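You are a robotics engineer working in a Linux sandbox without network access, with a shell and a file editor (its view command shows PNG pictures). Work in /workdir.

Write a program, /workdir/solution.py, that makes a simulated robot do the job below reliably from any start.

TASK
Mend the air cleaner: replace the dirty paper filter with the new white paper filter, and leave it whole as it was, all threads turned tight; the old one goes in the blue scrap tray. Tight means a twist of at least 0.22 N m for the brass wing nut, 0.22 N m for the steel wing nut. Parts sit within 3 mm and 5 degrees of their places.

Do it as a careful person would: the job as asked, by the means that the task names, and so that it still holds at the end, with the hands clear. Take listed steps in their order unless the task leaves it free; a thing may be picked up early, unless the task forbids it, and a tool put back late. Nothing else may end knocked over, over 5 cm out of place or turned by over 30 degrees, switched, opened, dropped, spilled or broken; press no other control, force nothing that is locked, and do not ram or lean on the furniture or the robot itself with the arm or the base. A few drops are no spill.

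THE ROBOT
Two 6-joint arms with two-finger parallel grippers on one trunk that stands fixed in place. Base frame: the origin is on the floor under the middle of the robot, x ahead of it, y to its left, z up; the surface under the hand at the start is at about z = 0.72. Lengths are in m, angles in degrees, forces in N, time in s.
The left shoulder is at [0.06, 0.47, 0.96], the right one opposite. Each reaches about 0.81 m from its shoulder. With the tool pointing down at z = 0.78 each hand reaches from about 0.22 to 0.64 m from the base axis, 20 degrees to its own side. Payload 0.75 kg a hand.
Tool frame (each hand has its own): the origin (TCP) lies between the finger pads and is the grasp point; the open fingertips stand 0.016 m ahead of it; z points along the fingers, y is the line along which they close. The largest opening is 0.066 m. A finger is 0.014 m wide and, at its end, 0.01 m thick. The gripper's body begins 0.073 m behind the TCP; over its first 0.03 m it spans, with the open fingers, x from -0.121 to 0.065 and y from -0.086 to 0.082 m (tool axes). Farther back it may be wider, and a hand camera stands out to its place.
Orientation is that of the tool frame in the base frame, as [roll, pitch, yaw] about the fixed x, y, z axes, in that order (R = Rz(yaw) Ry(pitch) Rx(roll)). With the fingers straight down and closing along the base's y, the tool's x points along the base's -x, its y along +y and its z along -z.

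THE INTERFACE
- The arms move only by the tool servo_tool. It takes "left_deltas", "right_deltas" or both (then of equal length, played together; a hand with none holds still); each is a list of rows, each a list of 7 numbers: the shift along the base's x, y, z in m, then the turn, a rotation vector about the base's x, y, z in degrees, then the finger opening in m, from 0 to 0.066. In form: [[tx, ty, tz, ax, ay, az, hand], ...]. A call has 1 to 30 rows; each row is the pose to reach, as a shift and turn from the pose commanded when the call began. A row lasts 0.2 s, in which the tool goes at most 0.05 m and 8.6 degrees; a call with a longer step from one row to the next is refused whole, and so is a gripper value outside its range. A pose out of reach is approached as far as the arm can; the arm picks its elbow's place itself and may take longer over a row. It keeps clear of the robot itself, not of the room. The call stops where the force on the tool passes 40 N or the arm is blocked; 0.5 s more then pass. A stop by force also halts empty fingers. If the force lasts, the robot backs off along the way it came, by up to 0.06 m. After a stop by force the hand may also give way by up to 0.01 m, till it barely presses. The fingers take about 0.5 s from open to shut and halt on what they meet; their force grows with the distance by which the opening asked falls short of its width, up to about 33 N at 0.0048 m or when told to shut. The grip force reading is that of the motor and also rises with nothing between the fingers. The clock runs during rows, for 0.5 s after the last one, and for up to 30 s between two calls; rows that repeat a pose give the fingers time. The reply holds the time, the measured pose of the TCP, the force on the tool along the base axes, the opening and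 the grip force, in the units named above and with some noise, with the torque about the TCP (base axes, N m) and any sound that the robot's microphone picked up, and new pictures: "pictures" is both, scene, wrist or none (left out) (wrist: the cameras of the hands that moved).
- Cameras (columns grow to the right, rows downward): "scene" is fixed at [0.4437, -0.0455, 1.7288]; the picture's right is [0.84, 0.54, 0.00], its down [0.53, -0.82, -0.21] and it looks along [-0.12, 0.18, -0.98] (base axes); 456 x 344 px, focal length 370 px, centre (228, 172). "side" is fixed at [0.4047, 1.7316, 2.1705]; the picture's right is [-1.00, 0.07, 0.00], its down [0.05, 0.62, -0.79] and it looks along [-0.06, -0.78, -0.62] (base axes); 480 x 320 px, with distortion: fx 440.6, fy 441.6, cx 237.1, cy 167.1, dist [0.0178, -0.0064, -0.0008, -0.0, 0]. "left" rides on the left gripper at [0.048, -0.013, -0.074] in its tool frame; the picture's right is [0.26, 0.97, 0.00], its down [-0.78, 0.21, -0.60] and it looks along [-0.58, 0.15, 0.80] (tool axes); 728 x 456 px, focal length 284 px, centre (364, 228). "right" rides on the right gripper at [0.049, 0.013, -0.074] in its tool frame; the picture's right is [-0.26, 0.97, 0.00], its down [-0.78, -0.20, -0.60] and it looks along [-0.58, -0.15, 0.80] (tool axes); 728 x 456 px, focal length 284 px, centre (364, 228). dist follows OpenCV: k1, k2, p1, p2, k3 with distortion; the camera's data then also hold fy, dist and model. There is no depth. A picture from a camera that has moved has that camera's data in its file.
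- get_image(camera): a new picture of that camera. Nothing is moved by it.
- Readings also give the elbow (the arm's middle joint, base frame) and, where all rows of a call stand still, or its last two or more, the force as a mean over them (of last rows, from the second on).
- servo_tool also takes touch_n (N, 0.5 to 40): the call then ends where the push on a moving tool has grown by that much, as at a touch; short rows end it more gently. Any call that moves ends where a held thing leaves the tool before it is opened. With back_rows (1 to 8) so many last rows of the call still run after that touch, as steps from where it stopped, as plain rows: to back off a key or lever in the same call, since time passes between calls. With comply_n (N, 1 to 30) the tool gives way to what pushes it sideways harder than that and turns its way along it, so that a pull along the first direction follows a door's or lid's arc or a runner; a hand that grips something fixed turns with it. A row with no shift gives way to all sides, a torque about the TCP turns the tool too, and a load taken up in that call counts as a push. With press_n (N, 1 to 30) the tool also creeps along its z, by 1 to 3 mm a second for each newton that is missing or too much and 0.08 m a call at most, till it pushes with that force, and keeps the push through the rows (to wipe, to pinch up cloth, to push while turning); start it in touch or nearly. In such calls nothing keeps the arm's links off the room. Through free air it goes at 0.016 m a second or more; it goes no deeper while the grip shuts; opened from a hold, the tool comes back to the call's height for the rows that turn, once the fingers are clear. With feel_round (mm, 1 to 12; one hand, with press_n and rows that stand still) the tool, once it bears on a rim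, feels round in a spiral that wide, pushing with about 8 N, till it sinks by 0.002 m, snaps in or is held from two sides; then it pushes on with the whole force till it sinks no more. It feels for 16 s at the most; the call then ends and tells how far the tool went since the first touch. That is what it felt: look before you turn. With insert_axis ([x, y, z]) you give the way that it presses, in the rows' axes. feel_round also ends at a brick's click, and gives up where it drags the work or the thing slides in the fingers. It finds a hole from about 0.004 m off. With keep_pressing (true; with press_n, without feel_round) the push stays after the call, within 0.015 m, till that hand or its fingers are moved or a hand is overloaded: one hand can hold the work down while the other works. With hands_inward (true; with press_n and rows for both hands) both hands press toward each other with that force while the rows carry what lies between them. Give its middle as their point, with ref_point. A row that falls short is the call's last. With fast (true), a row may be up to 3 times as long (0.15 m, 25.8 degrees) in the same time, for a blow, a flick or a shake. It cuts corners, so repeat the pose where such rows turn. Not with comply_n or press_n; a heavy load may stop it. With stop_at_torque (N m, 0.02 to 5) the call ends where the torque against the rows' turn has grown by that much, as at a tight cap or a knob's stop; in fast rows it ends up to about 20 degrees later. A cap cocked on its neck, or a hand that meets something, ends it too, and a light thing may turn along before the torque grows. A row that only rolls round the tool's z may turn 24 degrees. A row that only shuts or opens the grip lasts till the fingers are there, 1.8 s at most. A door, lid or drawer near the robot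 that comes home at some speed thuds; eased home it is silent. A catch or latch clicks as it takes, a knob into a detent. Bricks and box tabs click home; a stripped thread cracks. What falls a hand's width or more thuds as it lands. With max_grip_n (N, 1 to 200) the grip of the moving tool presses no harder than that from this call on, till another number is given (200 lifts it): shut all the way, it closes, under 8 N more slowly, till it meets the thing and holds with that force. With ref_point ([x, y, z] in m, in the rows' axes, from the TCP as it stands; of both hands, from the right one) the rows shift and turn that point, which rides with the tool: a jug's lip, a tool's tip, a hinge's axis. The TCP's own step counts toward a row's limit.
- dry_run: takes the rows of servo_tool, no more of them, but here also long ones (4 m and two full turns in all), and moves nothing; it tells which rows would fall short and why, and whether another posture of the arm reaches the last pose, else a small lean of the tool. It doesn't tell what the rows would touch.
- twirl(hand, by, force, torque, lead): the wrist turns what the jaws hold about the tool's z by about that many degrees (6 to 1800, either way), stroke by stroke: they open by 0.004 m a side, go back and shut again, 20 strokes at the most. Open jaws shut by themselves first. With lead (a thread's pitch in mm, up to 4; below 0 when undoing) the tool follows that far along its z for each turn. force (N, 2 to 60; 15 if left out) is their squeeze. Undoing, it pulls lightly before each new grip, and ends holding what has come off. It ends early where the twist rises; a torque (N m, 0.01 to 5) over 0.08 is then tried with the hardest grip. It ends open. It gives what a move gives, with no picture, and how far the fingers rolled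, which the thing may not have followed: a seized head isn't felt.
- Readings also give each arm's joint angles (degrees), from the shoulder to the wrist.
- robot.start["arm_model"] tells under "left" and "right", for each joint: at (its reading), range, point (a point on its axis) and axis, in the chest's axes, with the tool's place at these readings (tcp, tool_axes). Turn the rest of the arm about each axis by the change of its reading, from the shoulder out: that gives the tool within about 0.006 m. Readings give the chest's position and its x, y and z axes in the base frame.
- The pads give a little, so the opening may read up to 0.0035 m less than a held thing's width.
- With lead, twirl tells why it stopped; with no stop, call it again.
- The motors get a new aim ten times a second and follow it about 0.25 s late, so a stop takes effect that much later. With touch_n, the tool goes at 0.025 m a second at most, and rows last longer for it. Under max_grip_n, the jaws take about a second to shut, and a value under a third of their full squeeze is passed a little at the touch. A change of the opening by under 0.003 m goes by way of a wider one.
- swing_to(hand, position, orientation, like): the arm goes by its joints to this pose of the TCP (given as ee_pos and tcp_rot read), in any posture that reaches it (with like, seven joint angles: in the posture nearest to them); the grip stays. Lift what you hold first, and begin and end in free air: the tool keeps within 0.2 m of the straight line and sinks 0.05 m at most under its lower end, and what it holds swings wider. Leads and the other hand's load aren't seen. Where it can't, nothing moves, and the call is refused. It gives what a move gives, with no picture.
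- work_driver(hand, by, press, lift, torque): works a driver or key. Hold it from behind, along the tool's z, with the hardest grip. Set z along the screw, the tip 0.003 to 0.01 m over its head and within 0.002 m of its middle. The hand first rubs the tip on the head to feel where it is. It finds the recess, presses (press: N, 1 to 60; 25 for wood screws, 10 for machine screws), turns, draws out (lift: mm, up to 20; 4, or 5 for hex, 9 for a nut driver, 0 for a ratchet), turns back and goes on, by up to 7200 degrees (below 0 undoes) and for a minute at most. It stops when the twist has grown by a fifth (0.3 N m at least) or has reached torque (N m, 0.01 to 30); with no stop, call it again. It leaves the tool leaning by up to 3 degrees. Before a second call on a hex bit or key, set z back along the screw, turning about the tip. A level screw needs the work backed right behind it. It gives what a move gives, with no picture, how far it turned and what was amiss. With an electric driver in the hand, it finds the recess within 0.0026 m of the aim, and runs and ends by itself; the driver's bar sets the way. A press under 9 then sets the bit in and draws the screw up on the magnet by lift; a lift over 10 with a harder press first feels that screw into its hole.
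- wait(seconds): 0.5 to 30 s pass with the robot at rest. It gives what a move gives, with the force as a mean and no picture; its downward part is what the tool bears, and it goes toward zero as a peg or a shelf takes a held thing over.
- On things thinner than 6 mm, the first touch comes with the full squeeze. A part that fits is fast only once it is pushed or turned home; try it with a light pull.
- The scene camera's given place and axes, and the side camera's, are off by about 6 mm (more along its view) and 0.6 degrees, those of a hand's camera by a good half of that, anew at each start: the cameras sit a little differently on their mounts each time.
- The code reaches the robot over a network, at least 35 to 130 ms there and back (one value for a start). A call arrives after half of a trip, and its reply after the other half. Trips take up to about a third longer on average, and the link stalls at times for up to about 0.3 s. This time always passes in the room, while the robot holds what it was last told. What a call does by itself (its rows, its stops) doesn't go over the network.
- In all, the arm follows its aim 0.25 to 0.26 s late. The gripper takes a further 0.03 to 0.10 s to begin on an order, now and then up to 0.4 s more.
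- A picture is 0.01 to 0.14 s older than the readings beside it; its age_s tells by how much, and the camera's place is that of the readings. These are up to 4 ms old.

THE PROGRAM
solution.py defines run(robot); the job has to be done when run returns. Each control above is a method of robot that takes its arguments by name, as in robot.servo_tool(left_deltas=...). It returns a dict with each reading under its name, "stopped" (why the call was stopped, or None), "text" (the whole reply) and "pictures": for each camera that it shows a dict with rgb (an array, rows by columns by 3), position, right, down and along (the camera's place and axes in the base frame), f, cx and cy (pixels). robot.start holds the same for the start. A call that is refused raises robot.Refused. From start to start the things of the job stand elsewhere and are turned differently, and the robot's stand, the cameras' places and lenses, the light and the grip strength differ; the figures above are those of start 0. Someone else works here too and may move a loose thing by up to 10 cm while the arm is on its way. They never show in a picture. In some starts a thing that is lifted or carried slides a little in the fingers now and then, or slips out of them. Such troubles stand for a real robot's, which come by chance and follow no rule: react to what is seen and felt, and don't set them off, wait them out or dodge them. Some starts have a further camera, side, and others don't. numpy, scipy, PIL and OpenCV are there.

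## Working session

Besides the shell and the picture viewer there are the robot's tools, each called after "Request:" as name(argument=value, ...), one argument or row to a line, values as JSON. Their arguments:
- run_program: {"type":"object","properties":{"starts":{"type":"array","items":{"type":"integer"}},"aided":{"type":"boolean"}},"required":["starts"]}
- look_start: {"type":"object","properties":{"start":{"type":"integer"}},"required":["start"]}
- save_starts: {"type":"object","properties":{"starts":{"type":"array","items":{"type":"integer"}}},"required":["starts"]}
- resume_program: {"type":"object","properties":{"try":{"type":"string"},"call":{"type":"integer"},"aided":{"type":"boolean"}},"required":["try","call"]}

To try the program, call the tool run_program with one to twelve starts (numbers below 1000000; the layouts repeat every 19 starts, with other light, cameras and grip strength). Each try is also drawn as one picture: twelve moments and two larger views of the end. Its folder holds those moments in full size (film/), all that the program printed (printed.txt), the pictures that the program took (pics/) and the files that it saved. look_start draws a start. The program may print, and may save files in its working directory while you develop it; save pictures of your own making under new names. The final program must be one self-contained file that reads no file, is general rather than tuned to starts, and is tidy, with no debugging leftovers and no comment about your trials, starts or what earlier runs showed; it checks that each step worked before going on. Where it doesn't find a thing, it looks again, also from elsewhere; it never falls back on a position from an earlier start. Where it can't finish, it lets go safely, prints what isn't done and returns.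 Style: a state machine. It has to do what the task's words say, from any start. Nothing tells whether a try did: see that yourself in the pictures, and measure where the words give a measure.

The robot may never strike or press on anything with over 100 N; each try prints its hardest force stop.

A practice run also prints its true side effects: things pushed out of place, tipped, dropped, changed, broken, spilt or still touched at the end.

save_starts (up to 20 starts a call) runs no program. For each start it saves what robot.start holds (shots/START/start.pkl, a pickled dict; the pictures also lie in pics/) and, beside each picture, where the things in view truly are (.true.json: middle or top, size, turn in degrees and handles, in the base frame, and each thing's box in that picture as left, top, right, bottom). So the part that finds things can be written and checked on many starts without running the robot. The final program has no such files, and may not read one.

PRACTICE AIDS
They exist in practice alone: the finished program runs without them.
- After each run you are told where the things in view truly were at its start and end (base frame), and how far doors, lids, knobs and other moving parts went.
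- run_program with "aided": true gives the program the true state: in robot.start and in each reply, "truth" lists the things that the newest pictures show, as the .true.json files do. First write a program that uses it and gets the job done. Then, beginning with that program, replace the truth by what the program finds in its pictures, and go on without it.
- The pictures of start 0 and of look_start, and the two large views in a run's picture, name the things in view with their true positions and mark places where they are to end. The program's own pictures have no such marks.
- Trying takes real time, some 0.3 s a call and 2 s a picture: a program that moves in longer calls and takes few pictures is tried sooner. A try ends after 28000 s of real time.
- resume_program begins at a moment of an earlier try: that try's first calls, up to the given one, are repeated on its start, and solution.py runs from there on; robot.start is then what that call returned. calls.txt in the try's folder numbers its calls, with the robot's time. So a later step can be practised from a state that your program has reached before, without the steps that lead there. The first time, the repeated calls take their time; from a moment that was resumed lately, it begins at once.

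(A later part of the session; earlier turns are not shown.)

```bash
cd /workdir; cat src/f_arm.py src/g_eye.py
```

```text
# ---------------------------------------------------------------- arms

WAIST, SHOULDER, ELBOW, FOREARM, WRIST, ROLL = range(6)
WIDE = 0.066
FINGERS_DOWN = np.diag([-1.0, 1.0, -1.0])
STRETCH = 0.59  # the farthest that a wrist is taken from its shoulder in free moves
USUAL_LAG = np.array([[-0.17, -2.2, -0.9, -0.13, -0.33, -0.25], [0.14, -0.1, 0.0, 0.13, 0.22, 0.22]])
LAG_SPREAD = np.array([0.4, 1.3, 0.8, 0.5, 0.6, 0.5])


class Trouble(Exception):
    """A step did not do what it should."""


class Link:
    """The robot, with its newest readings."""

    def __init__(self, robot):
        self.robot = robot
        self.readings = dict(robot.start)

    def call(self, name, **arguments):
        try:
            reply = getattr(self.robot, name)(**arguments)
        except self.robot.Refused as refusal:
            raise Trouble(f"the robot refused {name}: {refusal}") from refusal
        self.readings.update(reply)
        return reply


class Chain:
    """An arm's six joints. Angles are in degrees, and a rising roll turns a nut tight."""

    def __init__(self, start, side):
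        model = start["arm_model"][side]
        points = np.array([*model["point"], model["tcp"]]) + start["chest position"]
        self.shoulder = points[1]
        self.upper, self.fore, self.hand = np.linalg.norm(points[[3, 5, 7]] - points[[1, 3, 5]], axis=1)
        crank = model["at"][3] - angle_between(points[3] - points[1], points[5] - points[3])
        self.low, self.high = np.array(model["range"])[[0, 1, 3, 4, 5, 6]].T + [0, crank, -crank, 0, 0, 0]

    def forward(self, angles):
        upper = about_z(angles[WAIST]) @ about_y(angles[SHOULDER])
        fore = upper @ about_y(angles[ELBOW])
        hand = fore @ about_z(angles[FOREARM]) @ about_y(angles[WRIST]) @ about_z(angles[ROLL])
        return Pose(self.shoulder + (self.upper * upper + self.fore * fore + self.hand * hand)[:, 2], hand)

    def inverse(self, pose):
        wrist = self.wrist(pose)
        elbow = np.arccos(np.clip((wrist @ wrist - self.upper ** 2 - self.fore ** 2) / (2 * self.upper * self.fore),
                                  -1, 1))
        shoulder = angle_between(wrist, UP) - bearing([self.upper + self.fore * np.cos(elbow),
                                                       self.fore * np.sin(elbow)])
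        hand = (about_z(bearing(wrist)) @ about_y(shoulder + np.degrees(elbow))).T @ pose.rot
        return np.array([bearing(wrist), shoulder, np.degrees(elbow), bearing(hand[:, 2]),
                         angle_between(hand[:, 2], UP), bearing([-hand[2, 0], hand[2, 1]])])

    def wrist(self, pose):
        return pose.pos - self.hand * pose.axis - self.shoulder

    def azimuth(self, point):
        return bearing(point - self.shoulder)

    def reaches(self, pose, stretch=STRETCH):
        if not 0.2 < np.linalg.norm(self.wrist(pose)) <= stretch:
            return False
        angles = self.inverse(pose)
        return bool(np.all((angles > self.low + 4) & (angles < self.high - 4)))

    def eased(self, pose, stretch=STRETCH):
        """The pose, leant just enough to bring the wrist within reach."""
        hinge = np.radians(unit(np.cross(pose.axis, pose.pos - self.shoulder)))
        for lean in np.arange(0, 60, 0.5):
            leant = Pose(pose.pos, turn(hinge * lean) @ pose.rot)
            if np.linalg.norm(self.wrist(leant)) <= stretch:
                return leant
        return pose


class Arm:
    """One arm. Each joint trails its command by an amount that depends on the way it is going: `lag` holds that
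    for both ways and is learnt from the readings. `sag` is the hand's tilt that the readings don't show.
    After a call that ended early the arm is `adrift`: its command is known only roughly."""

    def __init__(self, link, side):
        self.link, self.side = link, side
        self.chain = Chain(link.robot.start, side)
        self.lag = USUAL_LAG.copy()
        self.way = np.ones(6, int)
        self.sag = np.zeros(3)
        self.command = self.meant = self.angles
        self.opening = WIDE
        self.adrift = True

    def read(self, name):
        return self.link.readings[f"{self.side}_{name}"]

    @property
    def angles(self):
        rot = Rotation.from_euler("xyz", self.read("tcp_rot"), degrees=True).as_matrix()
        return self.chain.inverse(Pose(self.read("ee_pos"), rot))

    @property
    def pose(self):
        return self.pose_at(self.angles)

    @property
    def twist(self):
        """The torque with which the hand turns clockwise."""
        return float(-self.pose.axis @ self.read("moment"))

    def sagged(self, pose, share=1.0):
        return Pose(pose.pos, turn(about_z(self.chain.azimuth(pose.pos)) @ self.sag * share) @ pose.rot)

    def pose_at(self, angles):
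        return self.sagged(self.chain.forward(angles))

    def level(self, seen_up):
        """Learns the sag from the direction in which an upright thing seems to stand."""
        self.sag = self.sag + about_z(-self.chain.azimuth(self.pose.pos)) @ turn_vector(tilt_onto(seen_up, UP))

    def send(self, rows, **options):
        """Plays rows. Returns whether a stop on torque ended them; any other early end is trouble."""
        reply = self.link.call("servo_tool", **{f"{self.side}_deltas": np.array(rows, float).tolist()},
                               pictures="none", **options)
        if reply["stopped"] or "as far as the arm can" in reply["text"]:
            self.meant, self.adrift = self.angles, True
            if "torque grew" not in str(reply["stopped"]):
                self.command = self.meant
                raise Trouble(f"the {self.side} arm stopped: {reply['stopped'] or 'out of reach'}")
            self.command = np.r_[self.command[:ROLL], self.meant[ROLL]]
        return bool(reply["stopped"])

    def play(self, commands, hold=1):
        commands = list(commands) + [commands[-1]] * hold
        for batch in np.array_split(commands, (len(commands) + 20) // 21):
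            first = self.chain.forward(self.command)
            aims = [self.chain.forward(command) for command in batch]
            self.send([[*(aim.pos - first.pos), *np.degrees(turn_vector(aim.rot @ first.rot.T)), self.opening]
                       for aim in aims])
            self.command = batch[-1]

    def follow(self, path, learn=True):
        """Takes the joints along a list of angles."""
        commands, asked = [self.command], np.zeros(6, bool)
        for angles in path:
            going = np.abs(angles - self.meant) > 0.02
            self.way = np.where(going, angles > self.meant, self.way).astype(int)
            self.meant = np.where(going, angles, self.meant)
            asked |= going
            commands += self.rows_between(commands[-1], np.where(going, angles + self.lag[self.way, range(6)],
                                                                 commands[-1]))
        self.play(commands[1:])
        if learn:
            self.lag[self.way, range(6)] += 0.3 * asked * (not self.adrift) * np.clip(self.meant - self.angles, -1, 1)
            self.lag = np.sort(np.clip(self.lag, USUAL_LAG - LAG_SPREAD, USUAL_LAG + LAG_SPREAD), axis=0)
            self.meant = self.angles

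    def rows_between(self, a, b):
        start, end = self.chain.forward(a), self.chain.forward(b)
        count = int(max(np.linalg.norm(end.pos - start.pos) / 0.047,
                        np.degrees(np.linalg.norm(turn_vector(end.rot @ start.rot.T))) / 8.3)) + 1
        return list(np.linspace(a, b, count + 1)[1:])

    def move(self, *goals, step=0.03, learn=True):
        """Takes the tool along straight lines through the goals."""
        path = [self.meant]
        for goal in goals:
            goal = self.chain.eased(self.sagged(goal, -1), 0.601)
            start, first, last = self.chain.forward(path[-1]), path[-1], self.chain.inverse(goal)
            if not self.chain.reaches(goal, 0.602):
                raise Trouble(f"the {self.side} arm cannot reach {np.round(goal.pos, 3)}")
            swing = turn_vector(tilt_onto(start.axis, goal.axis))
            count = int(max(np.linalg.norm(goal.pos - start.pos) / step,
                            np.degrees(np.linalg.norm(swing)) / 5, abs(last[ROLL] - first[ROLL]) / 6.5)) + 1
            for share in np.linspace(0, 1, count + 1)[1:]:
                angles = self.chain.inverse(Pose(start.pos + (goal.pos - start.pos) * share,
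                                                 turn(swing * share) @ start.rot))
                angles[ROLL] = first[ROLL] + (last[ROLL] - first[ROLL]) * share
                path.append(angles)
        self.follow(path[1:], learn)

    def swing(self, goal):
        """Goes to a pose in free air, after which the command is known exactly."""
        self.link.call("swing_to", hand=self.side, position=goal.pos.tolist(), like=list(self.read("joint angles")),
                       orientation=Rotation.from_matrix(goal.rot).as_euler("xyz", degrees=True).tolist())
        self.command, self.meant, self.adrift = self.chain.inverse(goal), self.angles, False

    def steps_to(self, point, target):
        """The turns of shoulder, forearm and wrist that bring a point of the tool onto a target close by,
        and how far each of them moves it."""
        angles = self.angles
        here = self.pose_at(angles).at(point)
        joints = np.eye(6)[[SHOULDER, FOREARM, WRIST]]
        motions = np.array([self.pose_at(angles + 0.1 * joint).at(point) - here for joint in joints]) / 0.1
        steps = np.linalg.solve(motions.T, target - here)
        return joints * steps[:, None], np.abs(steps) * np.linalg.norm(motions, axis=1)

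    def trim(self, point, target, across, along=np.inf):
        """Brings a point of the tool onto a target; without `along`, onto the shoulder's arc through it."""
        for _ in range(10):
            steps, sizes = self.steps_to(point, target)
            wrong = sizes > [along, across, across]
            if not wrong.any():
                return
            self.meant = self.angles
            self.follow([self.meant + np.clip(wrong @ steps, -2, 2)])

    def dip(self, point, rise):
        """Raises or lowers a point of the tool a little by the shoulder alone, which cannot stray sideways."""
        self.meant = self.angles
        step = self.steps_to(point, self.pose.at(point) + UP * rise)[0][0]
        self.follow([self.meant + step * share for share in (0.33, 0.67, 1)], learn=False)

    def slide(self, goal, step, push=8.0):
        """Goes straight up or down to a pose, step by step. Returns False if the tool meets something on the way.
        The push at which it gives up includes the joints' friction, which is higher on the way up."""
        start = self.pose_at(self.meant).pos
        way = unit(goal.pos - start)
        push += 7 * (way[2] > 0)
        for pos in np.linspace(start, goal.pos, int(np.linalg.norm(goal.pos - start) / step) + 2)[1:]:
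            before = self.pose.pos
            self.move(Pose(pos, goal.rot), learn=False)
            force, slowed = -way[2] * self.read("contact_force")[2], (self.pose.pos - before) @ way < 0.5 * step
            if force > (push if slowed else push + 5) or (pos - self.pose.pos) @ way > 0.02:
                return False
        return True

    def relax(self):
        """Stops pushing, wherever the tool is."""
        self.meant = self.angles
        self.play(self.rows_between(self.command, self.meant + self.lag.mean(0)), hold=0)

    def grip(self, opening, force=200.0):
        self.opening = opening
        self.send([[0, 0, 0, 0, 0, 0, opening]] * 2, max_grip_n=force)
        return self.read("width")

    def spin(self, rows, shift=np.zeros(3), **options):
        """Plays rows of (roll, share of the shift, opening). Returns whether a stop on torque ended them."""
        aim = self.chain.forward(self.command)
        roll, share, self.opening = rows[-1]
        if self.send([[*(shift * share), *(aim.axis * roll), opening] for roll, share, opening in rows], **options):
            return True
        self.command = self.chain.inverse(aim.shifted(shift * share)) + np.eye(6)[ROLL] * roll
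        self.meant = self.angles
        return False


PAD = np.array([0, 0, 0.008])  # where the finger pads bear, in the tool's frame


def grasp_pose(point, heading, lean, spin=0.0):
    """The tool with its pads at a point. Its camera looks toward the heading, and a positive lean brings
    the camera over the point."""
    rot = about_z(heading) @ about_y(lean) @ about_z(spin) @ FINGERS_DOWN
    return Pose(point - rot @ PAD, rot)


class Hand(Arm):
    """An arm with its camera, whose place on the hand is measured from where the fingers show,
    and with the part that it holds."""

    def __init__(self, link, side):
        super().__init__(link, side)
        self.outward = 1 if side == "left" else -1
        self.mount = self.pose.inverse() @ View(link.robot.start["pictures"][side]).camera
        self.calibrated = self.levelled = self.resting = False
        self.part = self.hold = None

    def look(self):
        view = View(self.link.call("get_image", camera=self.side)["pictures"][self.side])
        view.camera = self.pose @ self.mount
        if not self.calibrated and self.part is None:
            fingers = find_fingers(view, self.pose, self.read("width"))
            if fingers is not None:
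                self.mount, self.calibrated = fingers.inverse() @ view.camera, True
                view.camera = self.pose @ self.mount
        view.blind = finger_mask(view, self.pose, self.read("width"))
        return view

    @property
    def held(self):
        return self.pose @ self.hold

    def grips(self, part):
        return -0.004 < self.read("width") - part.width < 0.005

    @property
    def has_part(self):
        return self.part is not None and self.grips(self.part)

    def carrying(self, point, rot):
        """The tool's pose, turned nearly as given, in which the held part stands upright on a point."""
        rot = tilt_onto(rot @ self.hold.axis, UP) @ rot
        return Pose(point - rot @ self.hold.pos, rot)

    def play(self, commands, hold=1):
        super().play(commands, hold)
        if self.part and not self.has_part:
            raise Trouble(f"the {self.part.name} has slipped out of the fingers")

    def hold_fits(self, view):
        """Fits of the held part: first as it was held, then as it may have slid and swung between the pads.
        A swing has to fit clearly better to count."""
        part, pivot = self.part, UP * self.part.pad
        for across, swing in [(0.004, 0)] + [(0.012, swing) for swing in (0, -5, 5, -11, 11, -19, 19)]:
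            guess = self.held.turned(turn(self.pose.rot[:, 1] * np.radians(swing)), self.pose.at(PAD))
            if not part.is_round:
                near = sight_shifts(view, guess.at(pivot), across / 2, across / 2, 0.002)
                guess = best_yaw(view, part.shape, guess, near)
            for pose, support in locate(view, part.shape, guess, pivot, across, 3 if part.is_round else 1.5):
                yield pose, support - 0.1 * bool(swing)

    def see_hold(self, view):
        """Measures how the part lies in the fingers."""
        pose, support = best_of(self.hold_fits(view), 0.84)
        if not self.has_part or support < 0.45:
            raise Trouble(f"the {self.part.name} is not in the fingers as it should be")
        self.hold = self.pose.inverse() @ pose

    def raised(self, pose, height):
        return self.chain.eased(pose.shifted(UP * max(height - pose.pos[2], 0)))

    def go(self, goal):
        """Goes to a pose by way of a height at which the hand and its load clear everything."""
        height = BENCH_Z + STUD_TOP + 0.025 + (np.linalg.norm(self.hold.pos) if self.part else 0.03)
        self.resting = False
        if self.adrift:
            self.move(self.raised(self.pose, height), learn=False)
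            self.swing(self.chain.forward(self.command))
        if np.linalg.norm((goal.pos - self.pose.pos)[:2]) < 0.025:
            return self.move(goal)
        return self.move(*(self.raised(pose, height) for pose in (self.pose, goal) if pose.pos[2] < height - 0.005), goal)

    def rest(self):
        if not self.resting:
            if self.pose.pos[2] < 1.0:
                self.move(self.raised(self.pose, 1.02))
            self.swing(Pose([0.28, 0.55 * self.outward, 1.05], FINGERS_DOWN))
            self.resting = True
```

```bash
cd /workdir; cat src/h_world.py src/i_plan.py
```

```text
# ---------------------------------------------------------------- the cleaner and the bench

TAKING_ORDER = (STEEL_NUT, COVER, SLEEVE, BRASS_NUT, OLD_FILTER)
FITTING_ORDER = (NEW_FILTER, BRASS_NUT, SLEEVE, COVER, STEEL_NUT)


class Cleaner:
    """Where the cleaner stands, and the poses of the parts on it in its own frame."""

    def __init__(self):
        self.pose = None
        self.parts = {part: Pose(UP * part.seat) for part in reversed(TAKING_ORDER)}

    @property
    def showing(self):
        return [part for part in self.parts if COVER not in self.parts or part in (COVER, STEEL_NUT)]

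    def shape(self, parts):
        return sum((part.shape.placed(self.parts[part]) for part in parts), Shape())

    @property
    def thing(self):
        """The cleaner as it looks now."""
        top = next((part for part in (COVER, OLD_FILTER, NEW_FILTER) if part in self.parts), None)
        if top is None:
            return BASE
        paints = [(radius, z + top.seat, *rest) for radius, z, *rest in top.paints] + BASE.paints[1:]
        return Thing(BASE.name, BASE.shape + self.shape(self.showing), BASE.radius, top.seat + top.height,
                     top.rings, paints, is_round=False)

    def place_of(self, part):
        return self.pose @ self.parts[part]

    def seats(self, part):
        pos = self.parts[part].pos
        return np.linalg.norm(pos[:2]) < 0.0026 and abs(pos[2] - part.seat) < 0.002

    def find(self, view, across, tilt):
        """The cleaner's pose in a hand camera's picture, or None."""
        thing = self.thing
        firm, top = set(thing.shape.names) - {"wings", "foam"}, UP * thing.height
        for rings in (None, thing.rings) if tilt < 3 else (thing.rings,):
            pose, support = best_of(locate(view, thing.shape, self.pose, top, across, max(tilt, 3 * bool(rings)),
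                                           firm, rings), 0.8)
            if support > 0.6:
                return fit(view.behind(self.shape(self.showing), pose), BASE.shape, pose, top, 0.0006, 0.3, (2, 2))[0]
        return None

    def inspect(self, hand, across=0.015):
        """Measures the cleaner, its parts and the held part in a new picture. Returns the picture if it shows
        the cleaner."""
        view = hand.look()
        if hand.part:
            hand.see_hold(view.behind(self.thing.shape, self.pose))
            view = view.behind(hand.part.shape, hand.held)
        pose = self.find(view, across, 1.5) if hand.levelled else self.find(view, 0.055, 7)
        if pose is None:
            return None
        for part in self.showing:
            self.see_part(view, pose, part, self.parts[part].pos[2] + span(0.003, 0.001))
        seen = hand.pose.inverse() @ pose
        hand.level(pose.axis)
        self.pose, hand.levelled, view.camera = hand.pose @ seen, True, hand.pose @ hand.mount
        return view

    def see_part(self, view, base, part, heights):
        """Measures a part on the stud, near one of some heights. Returns whether it is there."""
        view = view.behind(BASE.shape + self.shape([other for other in self.showing if other is not part]), base)
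        guess, pivot, slack = base @ Pose(UP * np.mean(heights)), UP * part.pad, 0.003 if part.is_round else 0.0005
        shifts = grid(span(slack, 0.0006), span(slack, 0.0006), heights - np.mean(heights)) @ base.rot.T
        if part.is_round:
            starts = likely_poses(view, part.shape, guess, shifts, 0.0012, count=5)
        else:
            starts = [best_yaw(view, part.shape, guess, shifts, step=6)]
        pose, support = best_of(fit(view, part.shape, start, pivot, (0.001, 0.001, 0.002), (0.3, 0.3, 5), (3, 2, 2))
                                for start in starts)
        seen = support > 0.58 and part.painted(view, pose, np.zeros((1, 3)), 1)[0][0]
        if seen:
            self.parts[part] = base.inverse() @ pose
        return seen

    def bears(self, hand, part):
        """Looks whether a part is on the stud, and where."""
        self.parts[part] = Pose(UP * part.seat)
        view = self.inspect(hand)
        if view is None or not self.see_part(view, self.pose, part, np.arange(part.seat, STUD_TOP, 0.0012)):
            del self.parts[part]
        return part in self.parts


def hand_outline(opening):
    """Points on the low parts of a hand, in the tool's frame."""
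    finger = [(x * side, (opening / 2 + out) * flank, z)
              for x, out, z in ((0.007, 0, 0.016), (0.007, 0.01, 0.016), (0.015, 0.02, -0.02), (0.025, 0.037, -0.032),
                                (0.025, 0.06, -0.05)) for side in (-1, 1) for flank in (-1, 1)]
    return np.vstack([finger, grid(np.linspace(-0.121, 0.065, 9), np.linspace(-0.086, 0.086, 9), [-0.063])])


class Bench:
    """A map of the bench: where it is bare, how high the rest may be, and which parts stand on it."""

    CELL = 0.005
    XS, YS = np.arange(0.1, 0.85, CELL), np.arange(-0.8, 0.8, CELL)

    def __init__(self):
        self.cells = grid(self.XS, self.YS, [BENCH_Z]).reshape(len(self.XS), len(self.YS), 3)
        self.bare = self.blue = np.zeros(self.cells.shape[:2], bool)
        self.heights = self.room = None
        self.standing = {}

    def draw(self, views, cleaner):
        """Makes the map from pictures."""
        self.bare = self.blue = np.zeros_like(self.bare)
        for view in views:
            pixels = view.project(self.cells)
            r, g, b = np.moveaxis(view.sample(pixels), -1, 0)
            seen = view.clear(pixels) & (unit(view.camera.pos - self.cells)[..., 2] > 0.55)
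            wood = seen & wooden(r, g, b)
            if wood.any():
                self.bare = self.bare | wood & (g > 0.68 * np.percentile(g[wood], 70))
            self.blue = self.blue | seen & blue(r, g, b)
        self.bare = cv2.medianBlur(self.bare.astype(np.uint8), 3) > 0
        taken = (np.cumsum(self.bare, axis=0) > 0) & ~self.bare
        for part, pose in self.standing.items():
            taken &= self.distance_to(pose.pos) > part.radius + 0.03
        bulky = cv2.morphologyEx((taken & ~self.blue & (self.distance_to(cleaner.pos) > 0.16)).astype(np.uint8),
                                 cv2.MORPH_OPEN, np.ones((17, 17), np.uint8))
        heights = np.where(bulky, 0.25, np.where(self.blue, 0.038, np.where(taken, 0.055, -0.005)))
        self.heights = cv2.dilate(heights.astype(np.float32), cv2.getStructuringElement(cv2.MORPH_ELLIPSE, (5, 5)))
        self.room = cv2.distanceTransform(self.bare.astype(np.uint8), cv2.DIST_L2, 5) * self.CELL

    def shun(self, spot):
        self.room = np.minimum(self.room, self.distance_to(spot))

    def distance_to(self, point):
        return np.linalg.norm(self.cells[..., :2] - point[:2], axis=-1)

    def admits(self, hand, tool, part, cleaner=None, margin=0.02):
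        """Whether a hand, open for a part, is clear of the robot's deck and the things on the bench in a pose."""
        points = tool.at(hand_outline(part.opening))
        wrist = hand.chain.wrist(tool) + hand.chain.shoulder
        if np.any((points[:, 0] < 0.15) & (points[:, 2] < 0.915)) or (wrist[0] < 0.275 and wrist[2] < 0.98):
            return False
        rows, cols = np.round((points[:, :2] - [self.XS[0], self.YS[0]]) / self.CELL).astype(int).T
        floor = self.heights[rows.clip(0, len(self.XS) - 1), cols.clip(0, len(self.YS) - 1)]
        posts = [(pose, other) for other, pose in self.standing.items() if other is not part]
        for pose, thing in posts + ([(cleaner, BASE)] if cleaner else []):
            near = np.linalg.norm(points[:, :2] - pose.pos[:2], axis=1) < thing.radius + margin
            floor = np.maximum(floor, np.where(near, thing.height + 0.008, -1))
        return bool(np.all(points[:, 2] > BENCH_Z + floor))

    def spots(self, part, cleaner, kept_free):
        """Bare places for a part, best first: near the cleaner, with room round them, and out of the way of
        the points that are kept free."""
        room = self.room.copy()
        for other, pose in self.standing.items():
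            if other is not part:
                room = np.minimum(room, self.distance_to(pose.pos) - other.radius - 0.02)
        for point in kept_free[kept_free[:, 2] < BENCH_Z + part.height + 0.01]:
            room = np.minimum(room, self.distance_to(point))
        spare = (room - part.radius)[::3, ::3]
        cost = self.distance_to(cleaner.pos)[::3, ::3] - 4 * np.minimum(spare, 0.05)
        good = spare > 0.014
        return self.cells[::3, ::3][good][np.argsort(cost[good])]


# ---------------------------------------------------------------- choosing a hand and its postures

@dataclass
class Stop:
    """A place at which a hand takes or leaves a part: a spot on the bench, or the cleaner."""
    heading: float
    spot: np.ndarray = None


@dataclass
class Plan:
    """How one hand carries a part from one stop to another."""
    hand: Hand
    lean: float
    take: Stop
    leave: Stop


class Planner:
    """Finds hands, leans, headings and spots that are within reach and clear of everything."""

    def __init__(self, hands, cleaner, bench):
        self.hands, self.cleaner, self.bench = hands, cleaner, bench

    def at_cleaner(self, part):
        """The hands and leans in which a part can be held from its seat to above the stud, best first,
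        each with its stop."""
        if part.pitch:
            postures, stretch = [(-lean, 0) for lean in (0, 2, 4, 6, 8, 10)], 0.595
        else:
            postures = [(lean, 180 + twist) for lean in (20, 28, 35, 40) for twist in (-25, 25, -45, 45, -65, 65)]
            postures, stretch = postures + [(0, twist) for twist in (0, -30, 30, -60, 60, -90, 90)], STRETCH
        foot, found = self.cleaner.pose.pos, {}
        for lean, twist in postures:
            for hand in sorted(self.hands, key=lambda hand: np.linalg.norm(foot - hand.chain.shoulder)):
                heading = hand.chain.azimuth(foot) + twist
                low, high = (grasp_pose(foot + UP * (z + part.pad), heading, lean)
                             for z in (part.seat, STUD_TOP + (0.004 if part.pitch else 0.012)))
                if all(hand.chain.reaches(pose, stretch) for pose in (low, high)) and \
                        (part.pitch or self.bench.admits(hand, low, part)):
                    found.setdefault((hand, lean), Stop(heading))
        return found

    def at_bench(self, hand, lean, part, spots, yaw=None, margin=0.02):
        """The first of some spots at which a hand can hold a part, along its wings if their yaw is given."""
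        near = np.linalg.norm((spots - hand.chain.shoulder)[:, :2], axis=1) < 0.58 + abs(lean) / 300
        for spot in spots[near][:120]:
            usual = hand.chain.azimuth(spot) + (155 if lean > 0 else 0)
            if yaw is None:
                headings = sorted(usual + span(165, 15), key=lambda heading: abs(heading - usual))
            else:
                ends = sorted((yaw, yaw + 180), key=lambda heading: abs(wrap(heading - usual)))
                headings = [end + twist for twist in (0, -8, 8, -16, 16) for end in ends]
            for heading in headings:
                low = grasp_pose(spot + UP * part.pad, heading, lean)
                if all(hand.chain.reaches(low.shifted(UP * z), 0.6 - margin) for z in (-0.01, 0.06)) and \
                        abs(hand.chain.inverse(low)[ROLL]) < 160 and \
                        self.bench.admits(hand, low, part, self.cleaner.pose, margin):
                    return Stop(heading, spot)
        return None

    def where_it_stands(self, hand, lean, part):
        pose = self.bench.standing[part]
        spots, yaw = np.array([[*pose.pos[:2], BENCH_Z]]), None if part.is_round else pose.yaw
        return self.at_bench(hand, lean, part, spots, yaw) or self.at_bench(hand, lean, part, spots, yaw, 0.008)

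    def takes(self, part):
        """The hands and leans in which a part can be taken from where it is, best first, each with its stop."""
        if part in self.cleaner.parts:
            return self.at_cleaner(part)
        pose = self.bench.standing[part]
        spots, yaw = np.array([[*pose.pos[:2], BENCH_Z]]), None if part.is_round else pose.yaw
        postures = [*self.at_cleaner(part), *((hand, lean) for lean in (20, 0, 30, -20, -35) for hand in self.hands)]
        found = {}
        for margin in (0.02, 0.008):
            for hand, lean in postures:
                if stop := self.at_bench(hand, lean, part, spots, yaw, margin):
                    found.setdefault((hand, lean), stop)
        return found

    def to_cleaner(self, part):
        leaves = self.at_cleaner(part)
        return next((Plan(*posture, take, leaves[posture]) for posture, take in self.takes(part).items()
                     if posture in leaves), None)

    def to_bench(self, part, spots):
        return next((Plan(*posture, take, leave) for posture, take in self.takes(part).items()
                     if (leave := self.at_bench(*posture, part, spots))), None)

    def to_takers(self, part, spots, takers):
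        """A way to one of the spots at which one of some hands, each with its lean, can take a part on."""
        good = [any(self.at_bench(*posture, part, spot[None]) for posture in takers) for spot in spots[:100]]
        return self.to_bench(part, spots[:100][good])
```

```bash
cd /workdir; cat src/j_job.py
```

```text
# ---------------------------------------------------------------- the job

TIGHT_TWIST = 0.45  # N m beyond the wrist's own friction
MOST_TROUBLES = 6  # with any one part


class State(Enum):
    SURVEY = auto()
    CHOOSE = auto()
    GRASP = auto()
    UNSCREW = auto()
    LIFT_OFF = auto()
    SET_DOWN = auto()
    PICK_UP = auto()
    PUT_ON = auto()
    TIGHTEN = auto()
    CHECK = auto()
    RECOVER = auto()
    LEAVE = auto()
    END = auto()


class Job:
    """The state machine. Each state is a method that returns the next state or raises Trouble."""

    def __init__(self, robot):
        self.link = Link(robot)
        self.hands = [Hand(self.link, side) for side in ("left", "right")]
        self.cleaner, self.bench = Cleaner(), Bench()
        self.planner = Planner(self.hands, self.cleaner, self.bench)
        self.tray = self.part = self.plan = self.scene_shift = None
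        self.finished = set()  # the parts that are where they are to end
        self.troubles = Counter()
        self.surveyed = False
        self.state = self.failed = State.SURVEY

    @property
    def hand(self):
        return self.plan.hand

    @property
    def fitting(self):
        return OLD_FILTER in self.finished

    def step(self):
        try:
            self.state = getattr(self, self.state.name.lower())()
        except Trouble as trouble:
            print(f"{self.state.name}: {trouble}")
            self.troubles[self.part] += 1
            self.surveyed = False
            if self.state is not State.RECOVER:
                self.failed = self.state
            self.state = State.LEAVE if self.troubles[self.part] > MOST_TROUBLES else State.RECOVER

    # ------------------------------------------------------------ looking round and choosing

    def survey(self):
        """Finds the cleaner, the tray and the loose parts, and maps the bench."""
        for hand in self.hands:
            hand.rest()
        self.surveyed = True
        scene = View(self.link.call("get_image", camera="scene")["pictures"]["scene"])
        middle = Pose([0.45, 0, BENCH_Z])
        if self.scene_shift is None:
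            rough = find_standing(scene, self.cleaner.thing, middle, 0.42)
            if rough is None:
                raise Trouble("the cleaner is not to be seen")
            self.cleaner.pose = Pose(rough.pos, about_z(rough.yaw))
        lost = self.part if self.part not in (None, *self.cleaner.parts, *self.bench.standing) else None
        views = []
        for hand in reversed(self.hands):
            self.use(hand)
            for ahead, aside in ((-0.03, 0.14), (0.06, 0.3)):
                point = self.cleaner.pose.pos + [ahead, aside * hand.outward, 0.3]
                hand.go(hand.chain.eased(grasp_pose(point, 0, 0)))
                if ahead < 0 and lost and self.cleaner.bears(hand, lost):
                    return State.CHOOSE
                views.append(self.inspect(hand) if ahead < 0 else hand.look())
        if self.scene_shift is None:
            self.scene_shift = (self.cleaner.pose.pos - rough.pos) * [1, 1, 0]
        scene.camera = scene.camera.shifted(self.scene_shift)
        if not self.fitting:
            self.tray = self.seek([scene] + views, TRAY, self.tray)
        for part in (NEW_FILTER, *TAKING_ORDER):
            if part not in self.cleaner.parts and part not in self.finished:
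                self.bench.standing[part] = self.seek(views + [scene], part, self.bench.standing.get(part))
        self.bench.draw([scene] + views, self.cleaner.pose)
        return State.CHOOSE

    def seek(self, views, thing, known):
        """Finds a thing on the bench, first where it was and then anywhere."""
        for centre, reach in ([(known.pos, 0.025)] if known else []) + [(self.cleaner.pose.pos, 0.45)]:
            for view in views:
                pose = find_standing(view, thing, Pose([*centre[:2], BENCH_Z]), reach, 0.006)
                if pose is not None:
                    return Pose([*pose.pos[:2], BENCH_Z], about_z(pose.yaw))
        raise Trouble(f"the {thing.name} is not to be seen")

    def choose(self):
        """Picks the next part, the hand for it and its way."""
        on = self.cleaner.parts
        if not self.surveyed:
            return State.SURVEY
        if self.fitting:
            self.part = next((part for part in FITTING_ORDER if part not in self.finished), None)
        else:
            self.part = next((part for part in TAKING_ORDER if part in on), OLD_FILTER)
        if self.part is None:
            return State.LEAVE
        if self.fitting and self.part in on and self.cleaner.seats(self.part) and \
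                (self.part.is_round or self.failed is State.CHECK):
            return State.CHECK
        self.plan = self.plan_for(self.part) or self.plan_round_about(self.part)
        if self.plan is None:
            raise Trouble(f"no hand can take the {self.part.name} to its next place")
        return State.GRASP if self.part in on else State.PICK_UP

    def spots_for(self, part):
        if part is OLD_FILTER:
            return self.tray.at(grid([0, -0.012, 0.012], [0, -0.012, 0.012], [0.004]))
        return self.bench.spots(part, self.cleaner.pose, self.kept_free())

    def plan_for(self, part):
        """The direct way for a part, if there is one."""
        if part is NEW_FILTER or self.fitting:
            return self.planner.to_cleaner(part)
        return self.planner.to_bench(part, self.spots_for(part))

    def plan_round_about(self, part):
        """A way to a spot from which the other hand, or the same in another posture, can take a part on."""
        takers = list(self.planner.at_cleaner(part))
        if part is OLD_FILTER:
            takers = [(hand, lean) for hand in self.hands for lean in (20, 30, 0)
                      if self.planner.at_bench(hand, lean, part, self.spots_for(part))]
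        return self.planner.to_takers(part, self.bench.spots(part, self.cleaner.pose, self.kept_free()), takers)

    def kept_free(self):
        """Points that the hands will need for the two filters while the other parts stand on the bench."""
        points = np.zeros((0, 3))
        for part in (OLD_FILTER, NEW_FILTER):
            plan = part not in self.finished and part is not self.part and self.plan_for(part)
            for stop in (plan.take, plan.leave) if plan else ():
                if stop.spot is not None:
                    tool = grasp_pose(stop.spot + UP * part.pad, stop.heading, plan.lean)
                    points = np.vstack([points, tool.at(hand_outline(WIDE))])
        return points

    def use(self, hand):
        for other in self.hands:
            if other is not hand:
                other.rest()

    def inspect(self, hand):
        """Looks at the cleaner, and farther round its place if it isn't there."""
        view = self.cleaner.inspect(hand)
        if view is None:
            found = find_standing(hand.look(), self.cleaner.thing, self.cleaner.pose, 0.13, 0.008)
            if found is not None:
                self.cleaner.pose = found
                view = self.cleaner.inspect(hand)
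        if view is None:
            raise Trouble("the cleaner is not where it was")
        return view

    def see_on_cleaner(self):
        self.inspect(self.hand)
        part, pose = self.part, self.cleaner.parts[self.part]
        if part.pitch:
            pose = Pose(UP * np.clip(pose.pos[2] - 0.001, part.seat, part.seat + part.travel), about_z(pose.yaw))
        return self.cleaner.pose @ pose

    def see_on_bench(self):
        view, known = self.hand.look(), self.bench.standing[self.part]
        for reach in (0.025, 0.13):
            pose = find_standing(view, self.part, Pose(known.pos), reach, 0.006)
            if pose is not None:
                self.bench.standing[self.part] = pose
                return pose
        raise Trouble(f"the {self.part.name} is not where it was")

    # ------------------------------------------------------------ taking hold

    def take_hold(self, pose, see):
        """Closes in on a part, looking again on the way down, and grips it."""
        hand, part = self.hand, self.part
        self.use(hand)
        hand.opening = part.opening
        above = part.height - part.pad + 0.014 if part.is_round else 0.012
        heights = [max(0.07, BENCH_Z + STUD_TOP + 0.03 - pose.pos[2] - part.pad) if part in self.cleaner.parts
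                   else 0.09, above + 0.02, above]
        for height in heights + [above] * 3:
            goal = self.grasp_at(pose)
            hand.go(hand.chain.eased(goal.shifted(UP * height), 0.595))
            before, pose = pose, see()
            if np.linalg.norm(pose.pos - before.pos) > 0.025:
                raise Trouble(f"the {part.name} has been moved")
            if height == above and np.linalg.norm(pose.pos - before.pos) < 0.004:
                break
        else:
            raise Trouble(f"the {part.name} is seen at a new place each time")
        point = pose.at(UP * part.pad)
        hand.trim(PAD, point + UP * (hand.pose.at(PAD) - point)[2], 0.001)
        hand.slide(Pose(point - hand.pose.rot @ PAD, hand.pose.rot), 0.008)
        if (hand.pose.at(PAD) - point)[2] > 0.005:
            raise Trouble(f"the fingers do not get down beside the {part.name}")
        hand.trim(PAD, point, 0.0006, 0.002 if part.is_round else 0.0011)
        hand.grip(0, part.squeeze)
        self.correct_grip()
        hand.part, hand.hold = part, hand.pose.inverse() @ pose
        hand.hold.pos[1] = 0
        hand.relax()

    def correct_grip(self):
        """Takes a nut anew, higher or lower, where the fingers have closed on what is under it or over it."""
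        hand, part = self.hand, self.part
        for _ in range(0 if part.is_round else 3):
            if hand.grips(part):
                break
            target = hand.pose.at(PAD) + UP * np.copysign(0.0025, hand.read("width") - part.width)
            hand.grip(part.opening)
            hand.trim(PAD, target, 0.0008, 0.001)
            hand.grip(0, part.squeeze)
        if not hand.grips(part):
            raise Trouble(f"the fingers did not close on the {part.name} as they should")

    def grasp_at(self, pose):
        heading = self.plan.take.heading
        spin = 0 if self.part.is_round else wrap(pose.yaw - heading, 180)
        if self.plan.take.spot is not None:
            spin -= np.clip(spin, -16, 16)
        return grasp_pose(pose.at(UP * self.part.pad), heading, self.plan.lean, spin)

    def carry_on(self):
        self.hand.see_hold(self.hand.look())
        return State.PUT_ON if self.plan.leave.spot is None else State.SET_DOWN

    def grasp(self):
        """Grips the uppermost part on the cleaner."""
        self.take_hold(self.cleaner.place_of(self.part), self.see_on_cleaner)
        del self.cleaner.parts[self.part]
        if self.part.is_round:
            return State.LIFT_OFF
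        return State.TIGHTEN if self.fitting and self.failed is not State.CHECK else State.UNSCREW

    def pick_up(self):
        hand, part = self.hand, self.part
        self.take_hold(self.bench.standing[part], self.see_on_bench)
        del self.bench.standing[part]
        hand.move(hand.pose.shifted(UP * 0.03), step=0.01)
        return self.carry_on()

    def let_go(self):
        """Opens the fingers and draws them off upward. Returns where the part was left."""
        hand = self.hand
        pose, hand.part = hand.part and hand.held, None
        hand.relax()
        hand.grip(self.part.opening)
        hand.move(hand.raised(hand.pose, min(hand.pose.pos[2] + 0.035, 1.0)), step=0.008)
        return pose

    # ------------------------------------------------------------ nuts

    def regrip(self, roll, height):
        """Takes the nut anew half a turn further back, with the hand kept on its axis and at its height."""
        hand = self.hand
        middle = hand.chain.forward(hand.command - hand.lag.mean(0)).pos
        shift = 0.3 * (hand.pose.pos - middle) * [1, 1, 0] + UP * np.clip(0.7 * (height - hand.pose.pos[2]),
                                                                       -0.0015, 0.0015)
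        over = roll * 1.04
        rows = [(over * share, 0, self.part.opening) for share in np.linspace(0, 1, 10)]
        hand.spin(rows + [(roll, 1, self.part.opening)] * 2 + [(roll, 1, 0)], shift, max_grip_n=self.part.squeeze)
        self.correct_grip()

    def turn_to(self, roll, pace, **options):
        """Turns the held nut till the last joint is at an angle. Returns whether a stop on torque ended that."""
        change = roll - self.hand.command[ROLL]
        shares = np.linspace(0, 1, int(abs(change) / pace) + 2)[1:]
        return self.hand.spin([(change * share, 0, 0) for share in shares], **options)

    def unscrew(self):
        """Turns a nut off its thread."""
        hand, nut = self.hand, self.part
        height = hand.pose.pos[2]
        top = height + nut.seat + nut.travel - self.height
        self.turn_to(-90, 10)
        for _ in range(round(2 * (top - height) / nut.pitch) + 2):
            height = min(height + nut.pitch / 2, top)
            self.regrip(180, height)
            self.turn_to(-90, 22)
        self.regrip(180, top)
        self.turn_to(0, 22)
        hand.hold = hand.pose.inverse() @ self.cleaner.pose @ Pose(UP * (nut.seat + nut.travel))
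        hand.hold.pos[:2] = 0
        return State.LIFT_OFF

    def tighten(self):
        """Runs the held nut down its thread and turns it tight."""
        hand, nut = self.hand, self.part
        seat = hand.pose.pos[2] + self.cleaner.pose.pos[2] + nut.seat - hand.held.pos[2]
        height = hand.pose.pos[2]
        friction = []
        for _ in range(int(2 * nut.travel / nut.pitch) + 8):
            stopped = self.turn_to(90, 9, stop_at_torque=0.1)
            idle = float(np.clip(np.median(friction or [0.1]), 0.03, 0.2))
            if (stopped or hand.twist > idle + 0.12) and self.creep(idle):
                break
            friction.append(hand.twist)
            if hand.command[ROLL] > 70:
                height = max(height - nut.pitch / 2, seat)
                self.regrip(-180, height)
        else:
            raise Trouble(f"the {nut.name} does not come tight")
        hand.grip(nut.opening)
        self.let_go()
        return State.CHECK

    def creep(self, idle):
        """Turns on in small steps till the twist is high enough. Returns False if the nut still runs freely."""
        hand, free = self.hand, 0
        while free < 3 and hand.command[ROLL] < 165:
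            missing = idle + TIGHT_TWIST - hand.twist
            if missing < 0:
                return True
            free = free + 1 if hand.twist < idle + 0.05 else 0
            hand.spin([(min(0.8 + 7 * missing, 3.5), 0, 0)] * 2)
        return False

    # ------------------------------------------------------------ along the stud

    def on_axis(self, height, offset=(0, 0)):
        """The point for the held part's origin at a height on the cleaner."""
        filter_on = self.part is SLEEVE and (self.cleaner.parts.get(OLD_FILTER) or self.cleaner.parts.get(NEW_FILTER))
        middle = filter_on.pos[:2] if filter_on else np.zeros(2)
        return self.cleaner.pose.at([*(middle + offset), height])

    @property
    def height(self):
        """How high the held part's origin is on the cleaner."""
        return self.hand.held.pos[2] - self.cleaner.pose.pos[2]

    def slide_to(self, height, step=0.007):
        return self.hand.slide(self.hand.carrying(self.on_axis(height), self.hand.pose.rot), step)

    def pass_gate(self, gate, mouth, way):
        """Takes the held part up (way 1) or down (-1) through the place where it fits closely."""
        hand, part = self.hand, self.part
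        round_about = 1.3 * part.play * circle(1.0, 0, 6)[0][[0, 2, 4, 1, 3, 5], :2]
        for offset in np.vstack([np.zeros((3, 2)), round_about]):
            hand.move(hand.carrying(self.on_axis(gate - way * 0.0045, offset), hand.pose.rot), step=0.005)
            self.cleaner.inspect(hand, 0.006)
            point = hand.hold.at(UP * mouth)
            hand.trim(point, self.on_axis(gate + mouth, offset), min(0.0005, 0.35 * part.play))
            hand.dip(point, gate + way * 0.008 - self.height)
            if way * (self.height - gate) > 0.003:
                return
        raise Trouble(f"the {part.name} does not pass along the stud")

    def lift_off(self):
        """Lifts the held part off the stud."""
        hand, part = self.hand, self.part
        self.cleaner.inspect(hand, 0.006)
        if part is SLEEVE and self.height + part.height < part.gate:
            self.pass_gate(part.gate - part.height - 0.002, part.height, 1)
        if not self.slide_to(STUD_TOP + 0.012):
            raise Trouble(f"the {part.name} does not come off")
        return self.carry_on()

    def put_on(self):
        """Takes the held part down the stud to its seat, or a nut to the start of its thread."""
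        hand, part, plan = self.hand, self.part, self.plan
        rot = grasp_pose(np.zeros(3), plan.leave.heading, plan.lean).rot
        if part.is_round:
            aside = unit(rot[:, 1] * [1, 1, 0]) * 0.11
            aside *= np.sign(aside @ (hand.chain.shoulder - self.cleaner.pose.pos))
            hand.go(hand.chain.eased(hand.carrying(self.on_axis(STUD_TOP + 0.025) + aside, rot)))
            self.inspect(hand)
        hand.go(hand.chain.eased(hand.carrying(self.on_axis(STUD_TOP + 0.025), rot), 0.595))
        if part.is_round:
            self.cleaner.inspect(hand, 0.008)
        else:
            self.inspect(hand)
        hand.move(hand.carrying(self.on_axis(STUD_TOP + 0.01), rot), step=0.01)
        for height in [h for h in (0.155, 0.125, part.gate + 0.008) if part.gate + 0.007 < h < STUD_TOP]:
            if not self.slide_to(height):
                raise Trouble(f"the {part.name} meets something over the cleaner")
            self.cleaner.inspect(hand, 0.008)
        self.pass_gate(part.gate, part.mouth, -1)
        rest = part.seat + part.travel
        if self.height < rest + 0.012 or self.slide_to(rest + 0.01):
            self.slide_to(rest - 0.007, 0.004)
        if self.height > rest + (0.0045 if part.pitch else 0.014):
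            raise Trouble(f"the {part.name} does not go down to its seat")
        if part.pitch:
            hand.relax()
            return State.TIGHTEN
        self.let_go()
        return State.CHECK

    def check(self):
        """Sees that the part just fitted sits where it belongs."""
        hand = next(hand for hand in self.hands if not hand.resting)
        if not (self.cleaner.bears(hand, self.part) and self.cleaner.seats(self.part)):
            raise Trouble(f"the {self.part.name} is not on its seat")
        self.finished.add(self.part)
        return State.CHOOSE

    # ------------------------------------------------------------ on the bench

    def set_down(self):
        """Stands the held part on its spot, the dirty filter in the tray."""
        hand, part, spot = self.hand, self.part, self.plan.leave.spot
        scrap = part is OLD_FILTER and np.linalg.norm(spot - self.tray.pos) < 0.025
        rot = grasp_pose(np.zeros(3), self.plan.leave.heading, self.plan.lean).rot
        hand.go(hand.carrying(spot + UP * 0.055, rot))
        view = hand.look()
        hand.see_hold(view)
        if scrap:
            tray = find_tray(view.behind(part.shape, hand.held), self.tray, 0.03)
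            if tray is None:
                raise Trouble("the tray is not where it was")
            spot = spot + (tray.pos - self.tray.pos) * [1, 1, 0]
        hand.move(hand.carrying(spot + UP * 0.04, rot))
        if not hand.slide(hand.carrying(spot + UP * 0.012, rot), 0.01):
            raise Trouble(f"something is in the way of the {part.name}")
        if hand.slide(hand.carrying(spot - UP * 0.02, rot), 0.003):
            raise Trouble(f"nothing bears the {part.name}")
        self.bench.standing[part] = self.let_go()
        pose = self.see_on_bench()
        if scrap:
            if hand.look().behind(part.shape, pose).share(pose.at(circle(0.036, 0.002)[0])[None], blue)[0] < 0.7:
                raise Trouble(f"the {part.name} is not in the tray")
            self.finished.add(part)
        return State.CHOOSE

    # ------------------------------------------------------------ trouble and the end

    def recover(self):
        """Gets the hand out of trouble. A part that it still holds is tried again or put down; else all is looked
        at anew."""
        hand = self.plan and self.hand
        if hand and hand.has_part:
            on_stud = np.linalg.norm((hand.held.pos - self.cleaner.pose.pos)[:2]) < 0.015 and self.height < STUD_TOP
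            if self.failed is State.PUT_ON and (not on_stud or self.slide_to(STUD_TOP + 0.012)):
                return State.PUT_ON if self.troubles[self.part] % 2 else self.find_other_spot()
            if not on_stud:
                return self.find_other_spot()
            if self.part.is_round:
                self.slide_to(self.part.seat - 0.007)
        if hand and not hand.resting:
            self.let_go()
        return State.SURVEY

    def find_other_spot(self):
        if self.plan.leave.spot is not None:
            self.bench.shun(self.plan.leave.spot)
        spots = self.bench.spots(self.part, self.cleaner.pose, self.kept_free())
        leave = self.planner.at_bench(self.hand, self.plan.lean, self.part, spots)
        if leave is None:
            raise Trouble(f"there is no room for the {self.part.name}")
        self.plan.leave = leave
        return State.SET_DOWN

    def leave(self):
        """Puts down whatever is still held, takes the hands away and tells what isn't done."""
        for hand in self.hands:
            with suppress(Trouble):
                if hand.has_part:
                    hand.slide(hand.pose.shifted(UP * (BENCH_Z - 0.01 - hand.held.pos[2])), 0.008)
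            hand.part = None
            with suppress(Trouble):
                hand.grip(WIDE)
                hand.rest()
        missing = [part.name for part in (OLD_FILTER, *FITTING_ORDER) if part not in self.finished]
        print("not done: " + ", ".join(missing) if missing else "the air cleaner is mended")
        return State.END


def run(robot):
    job = Job(robot)
    while job.state is not State.END:
        job.step()
```

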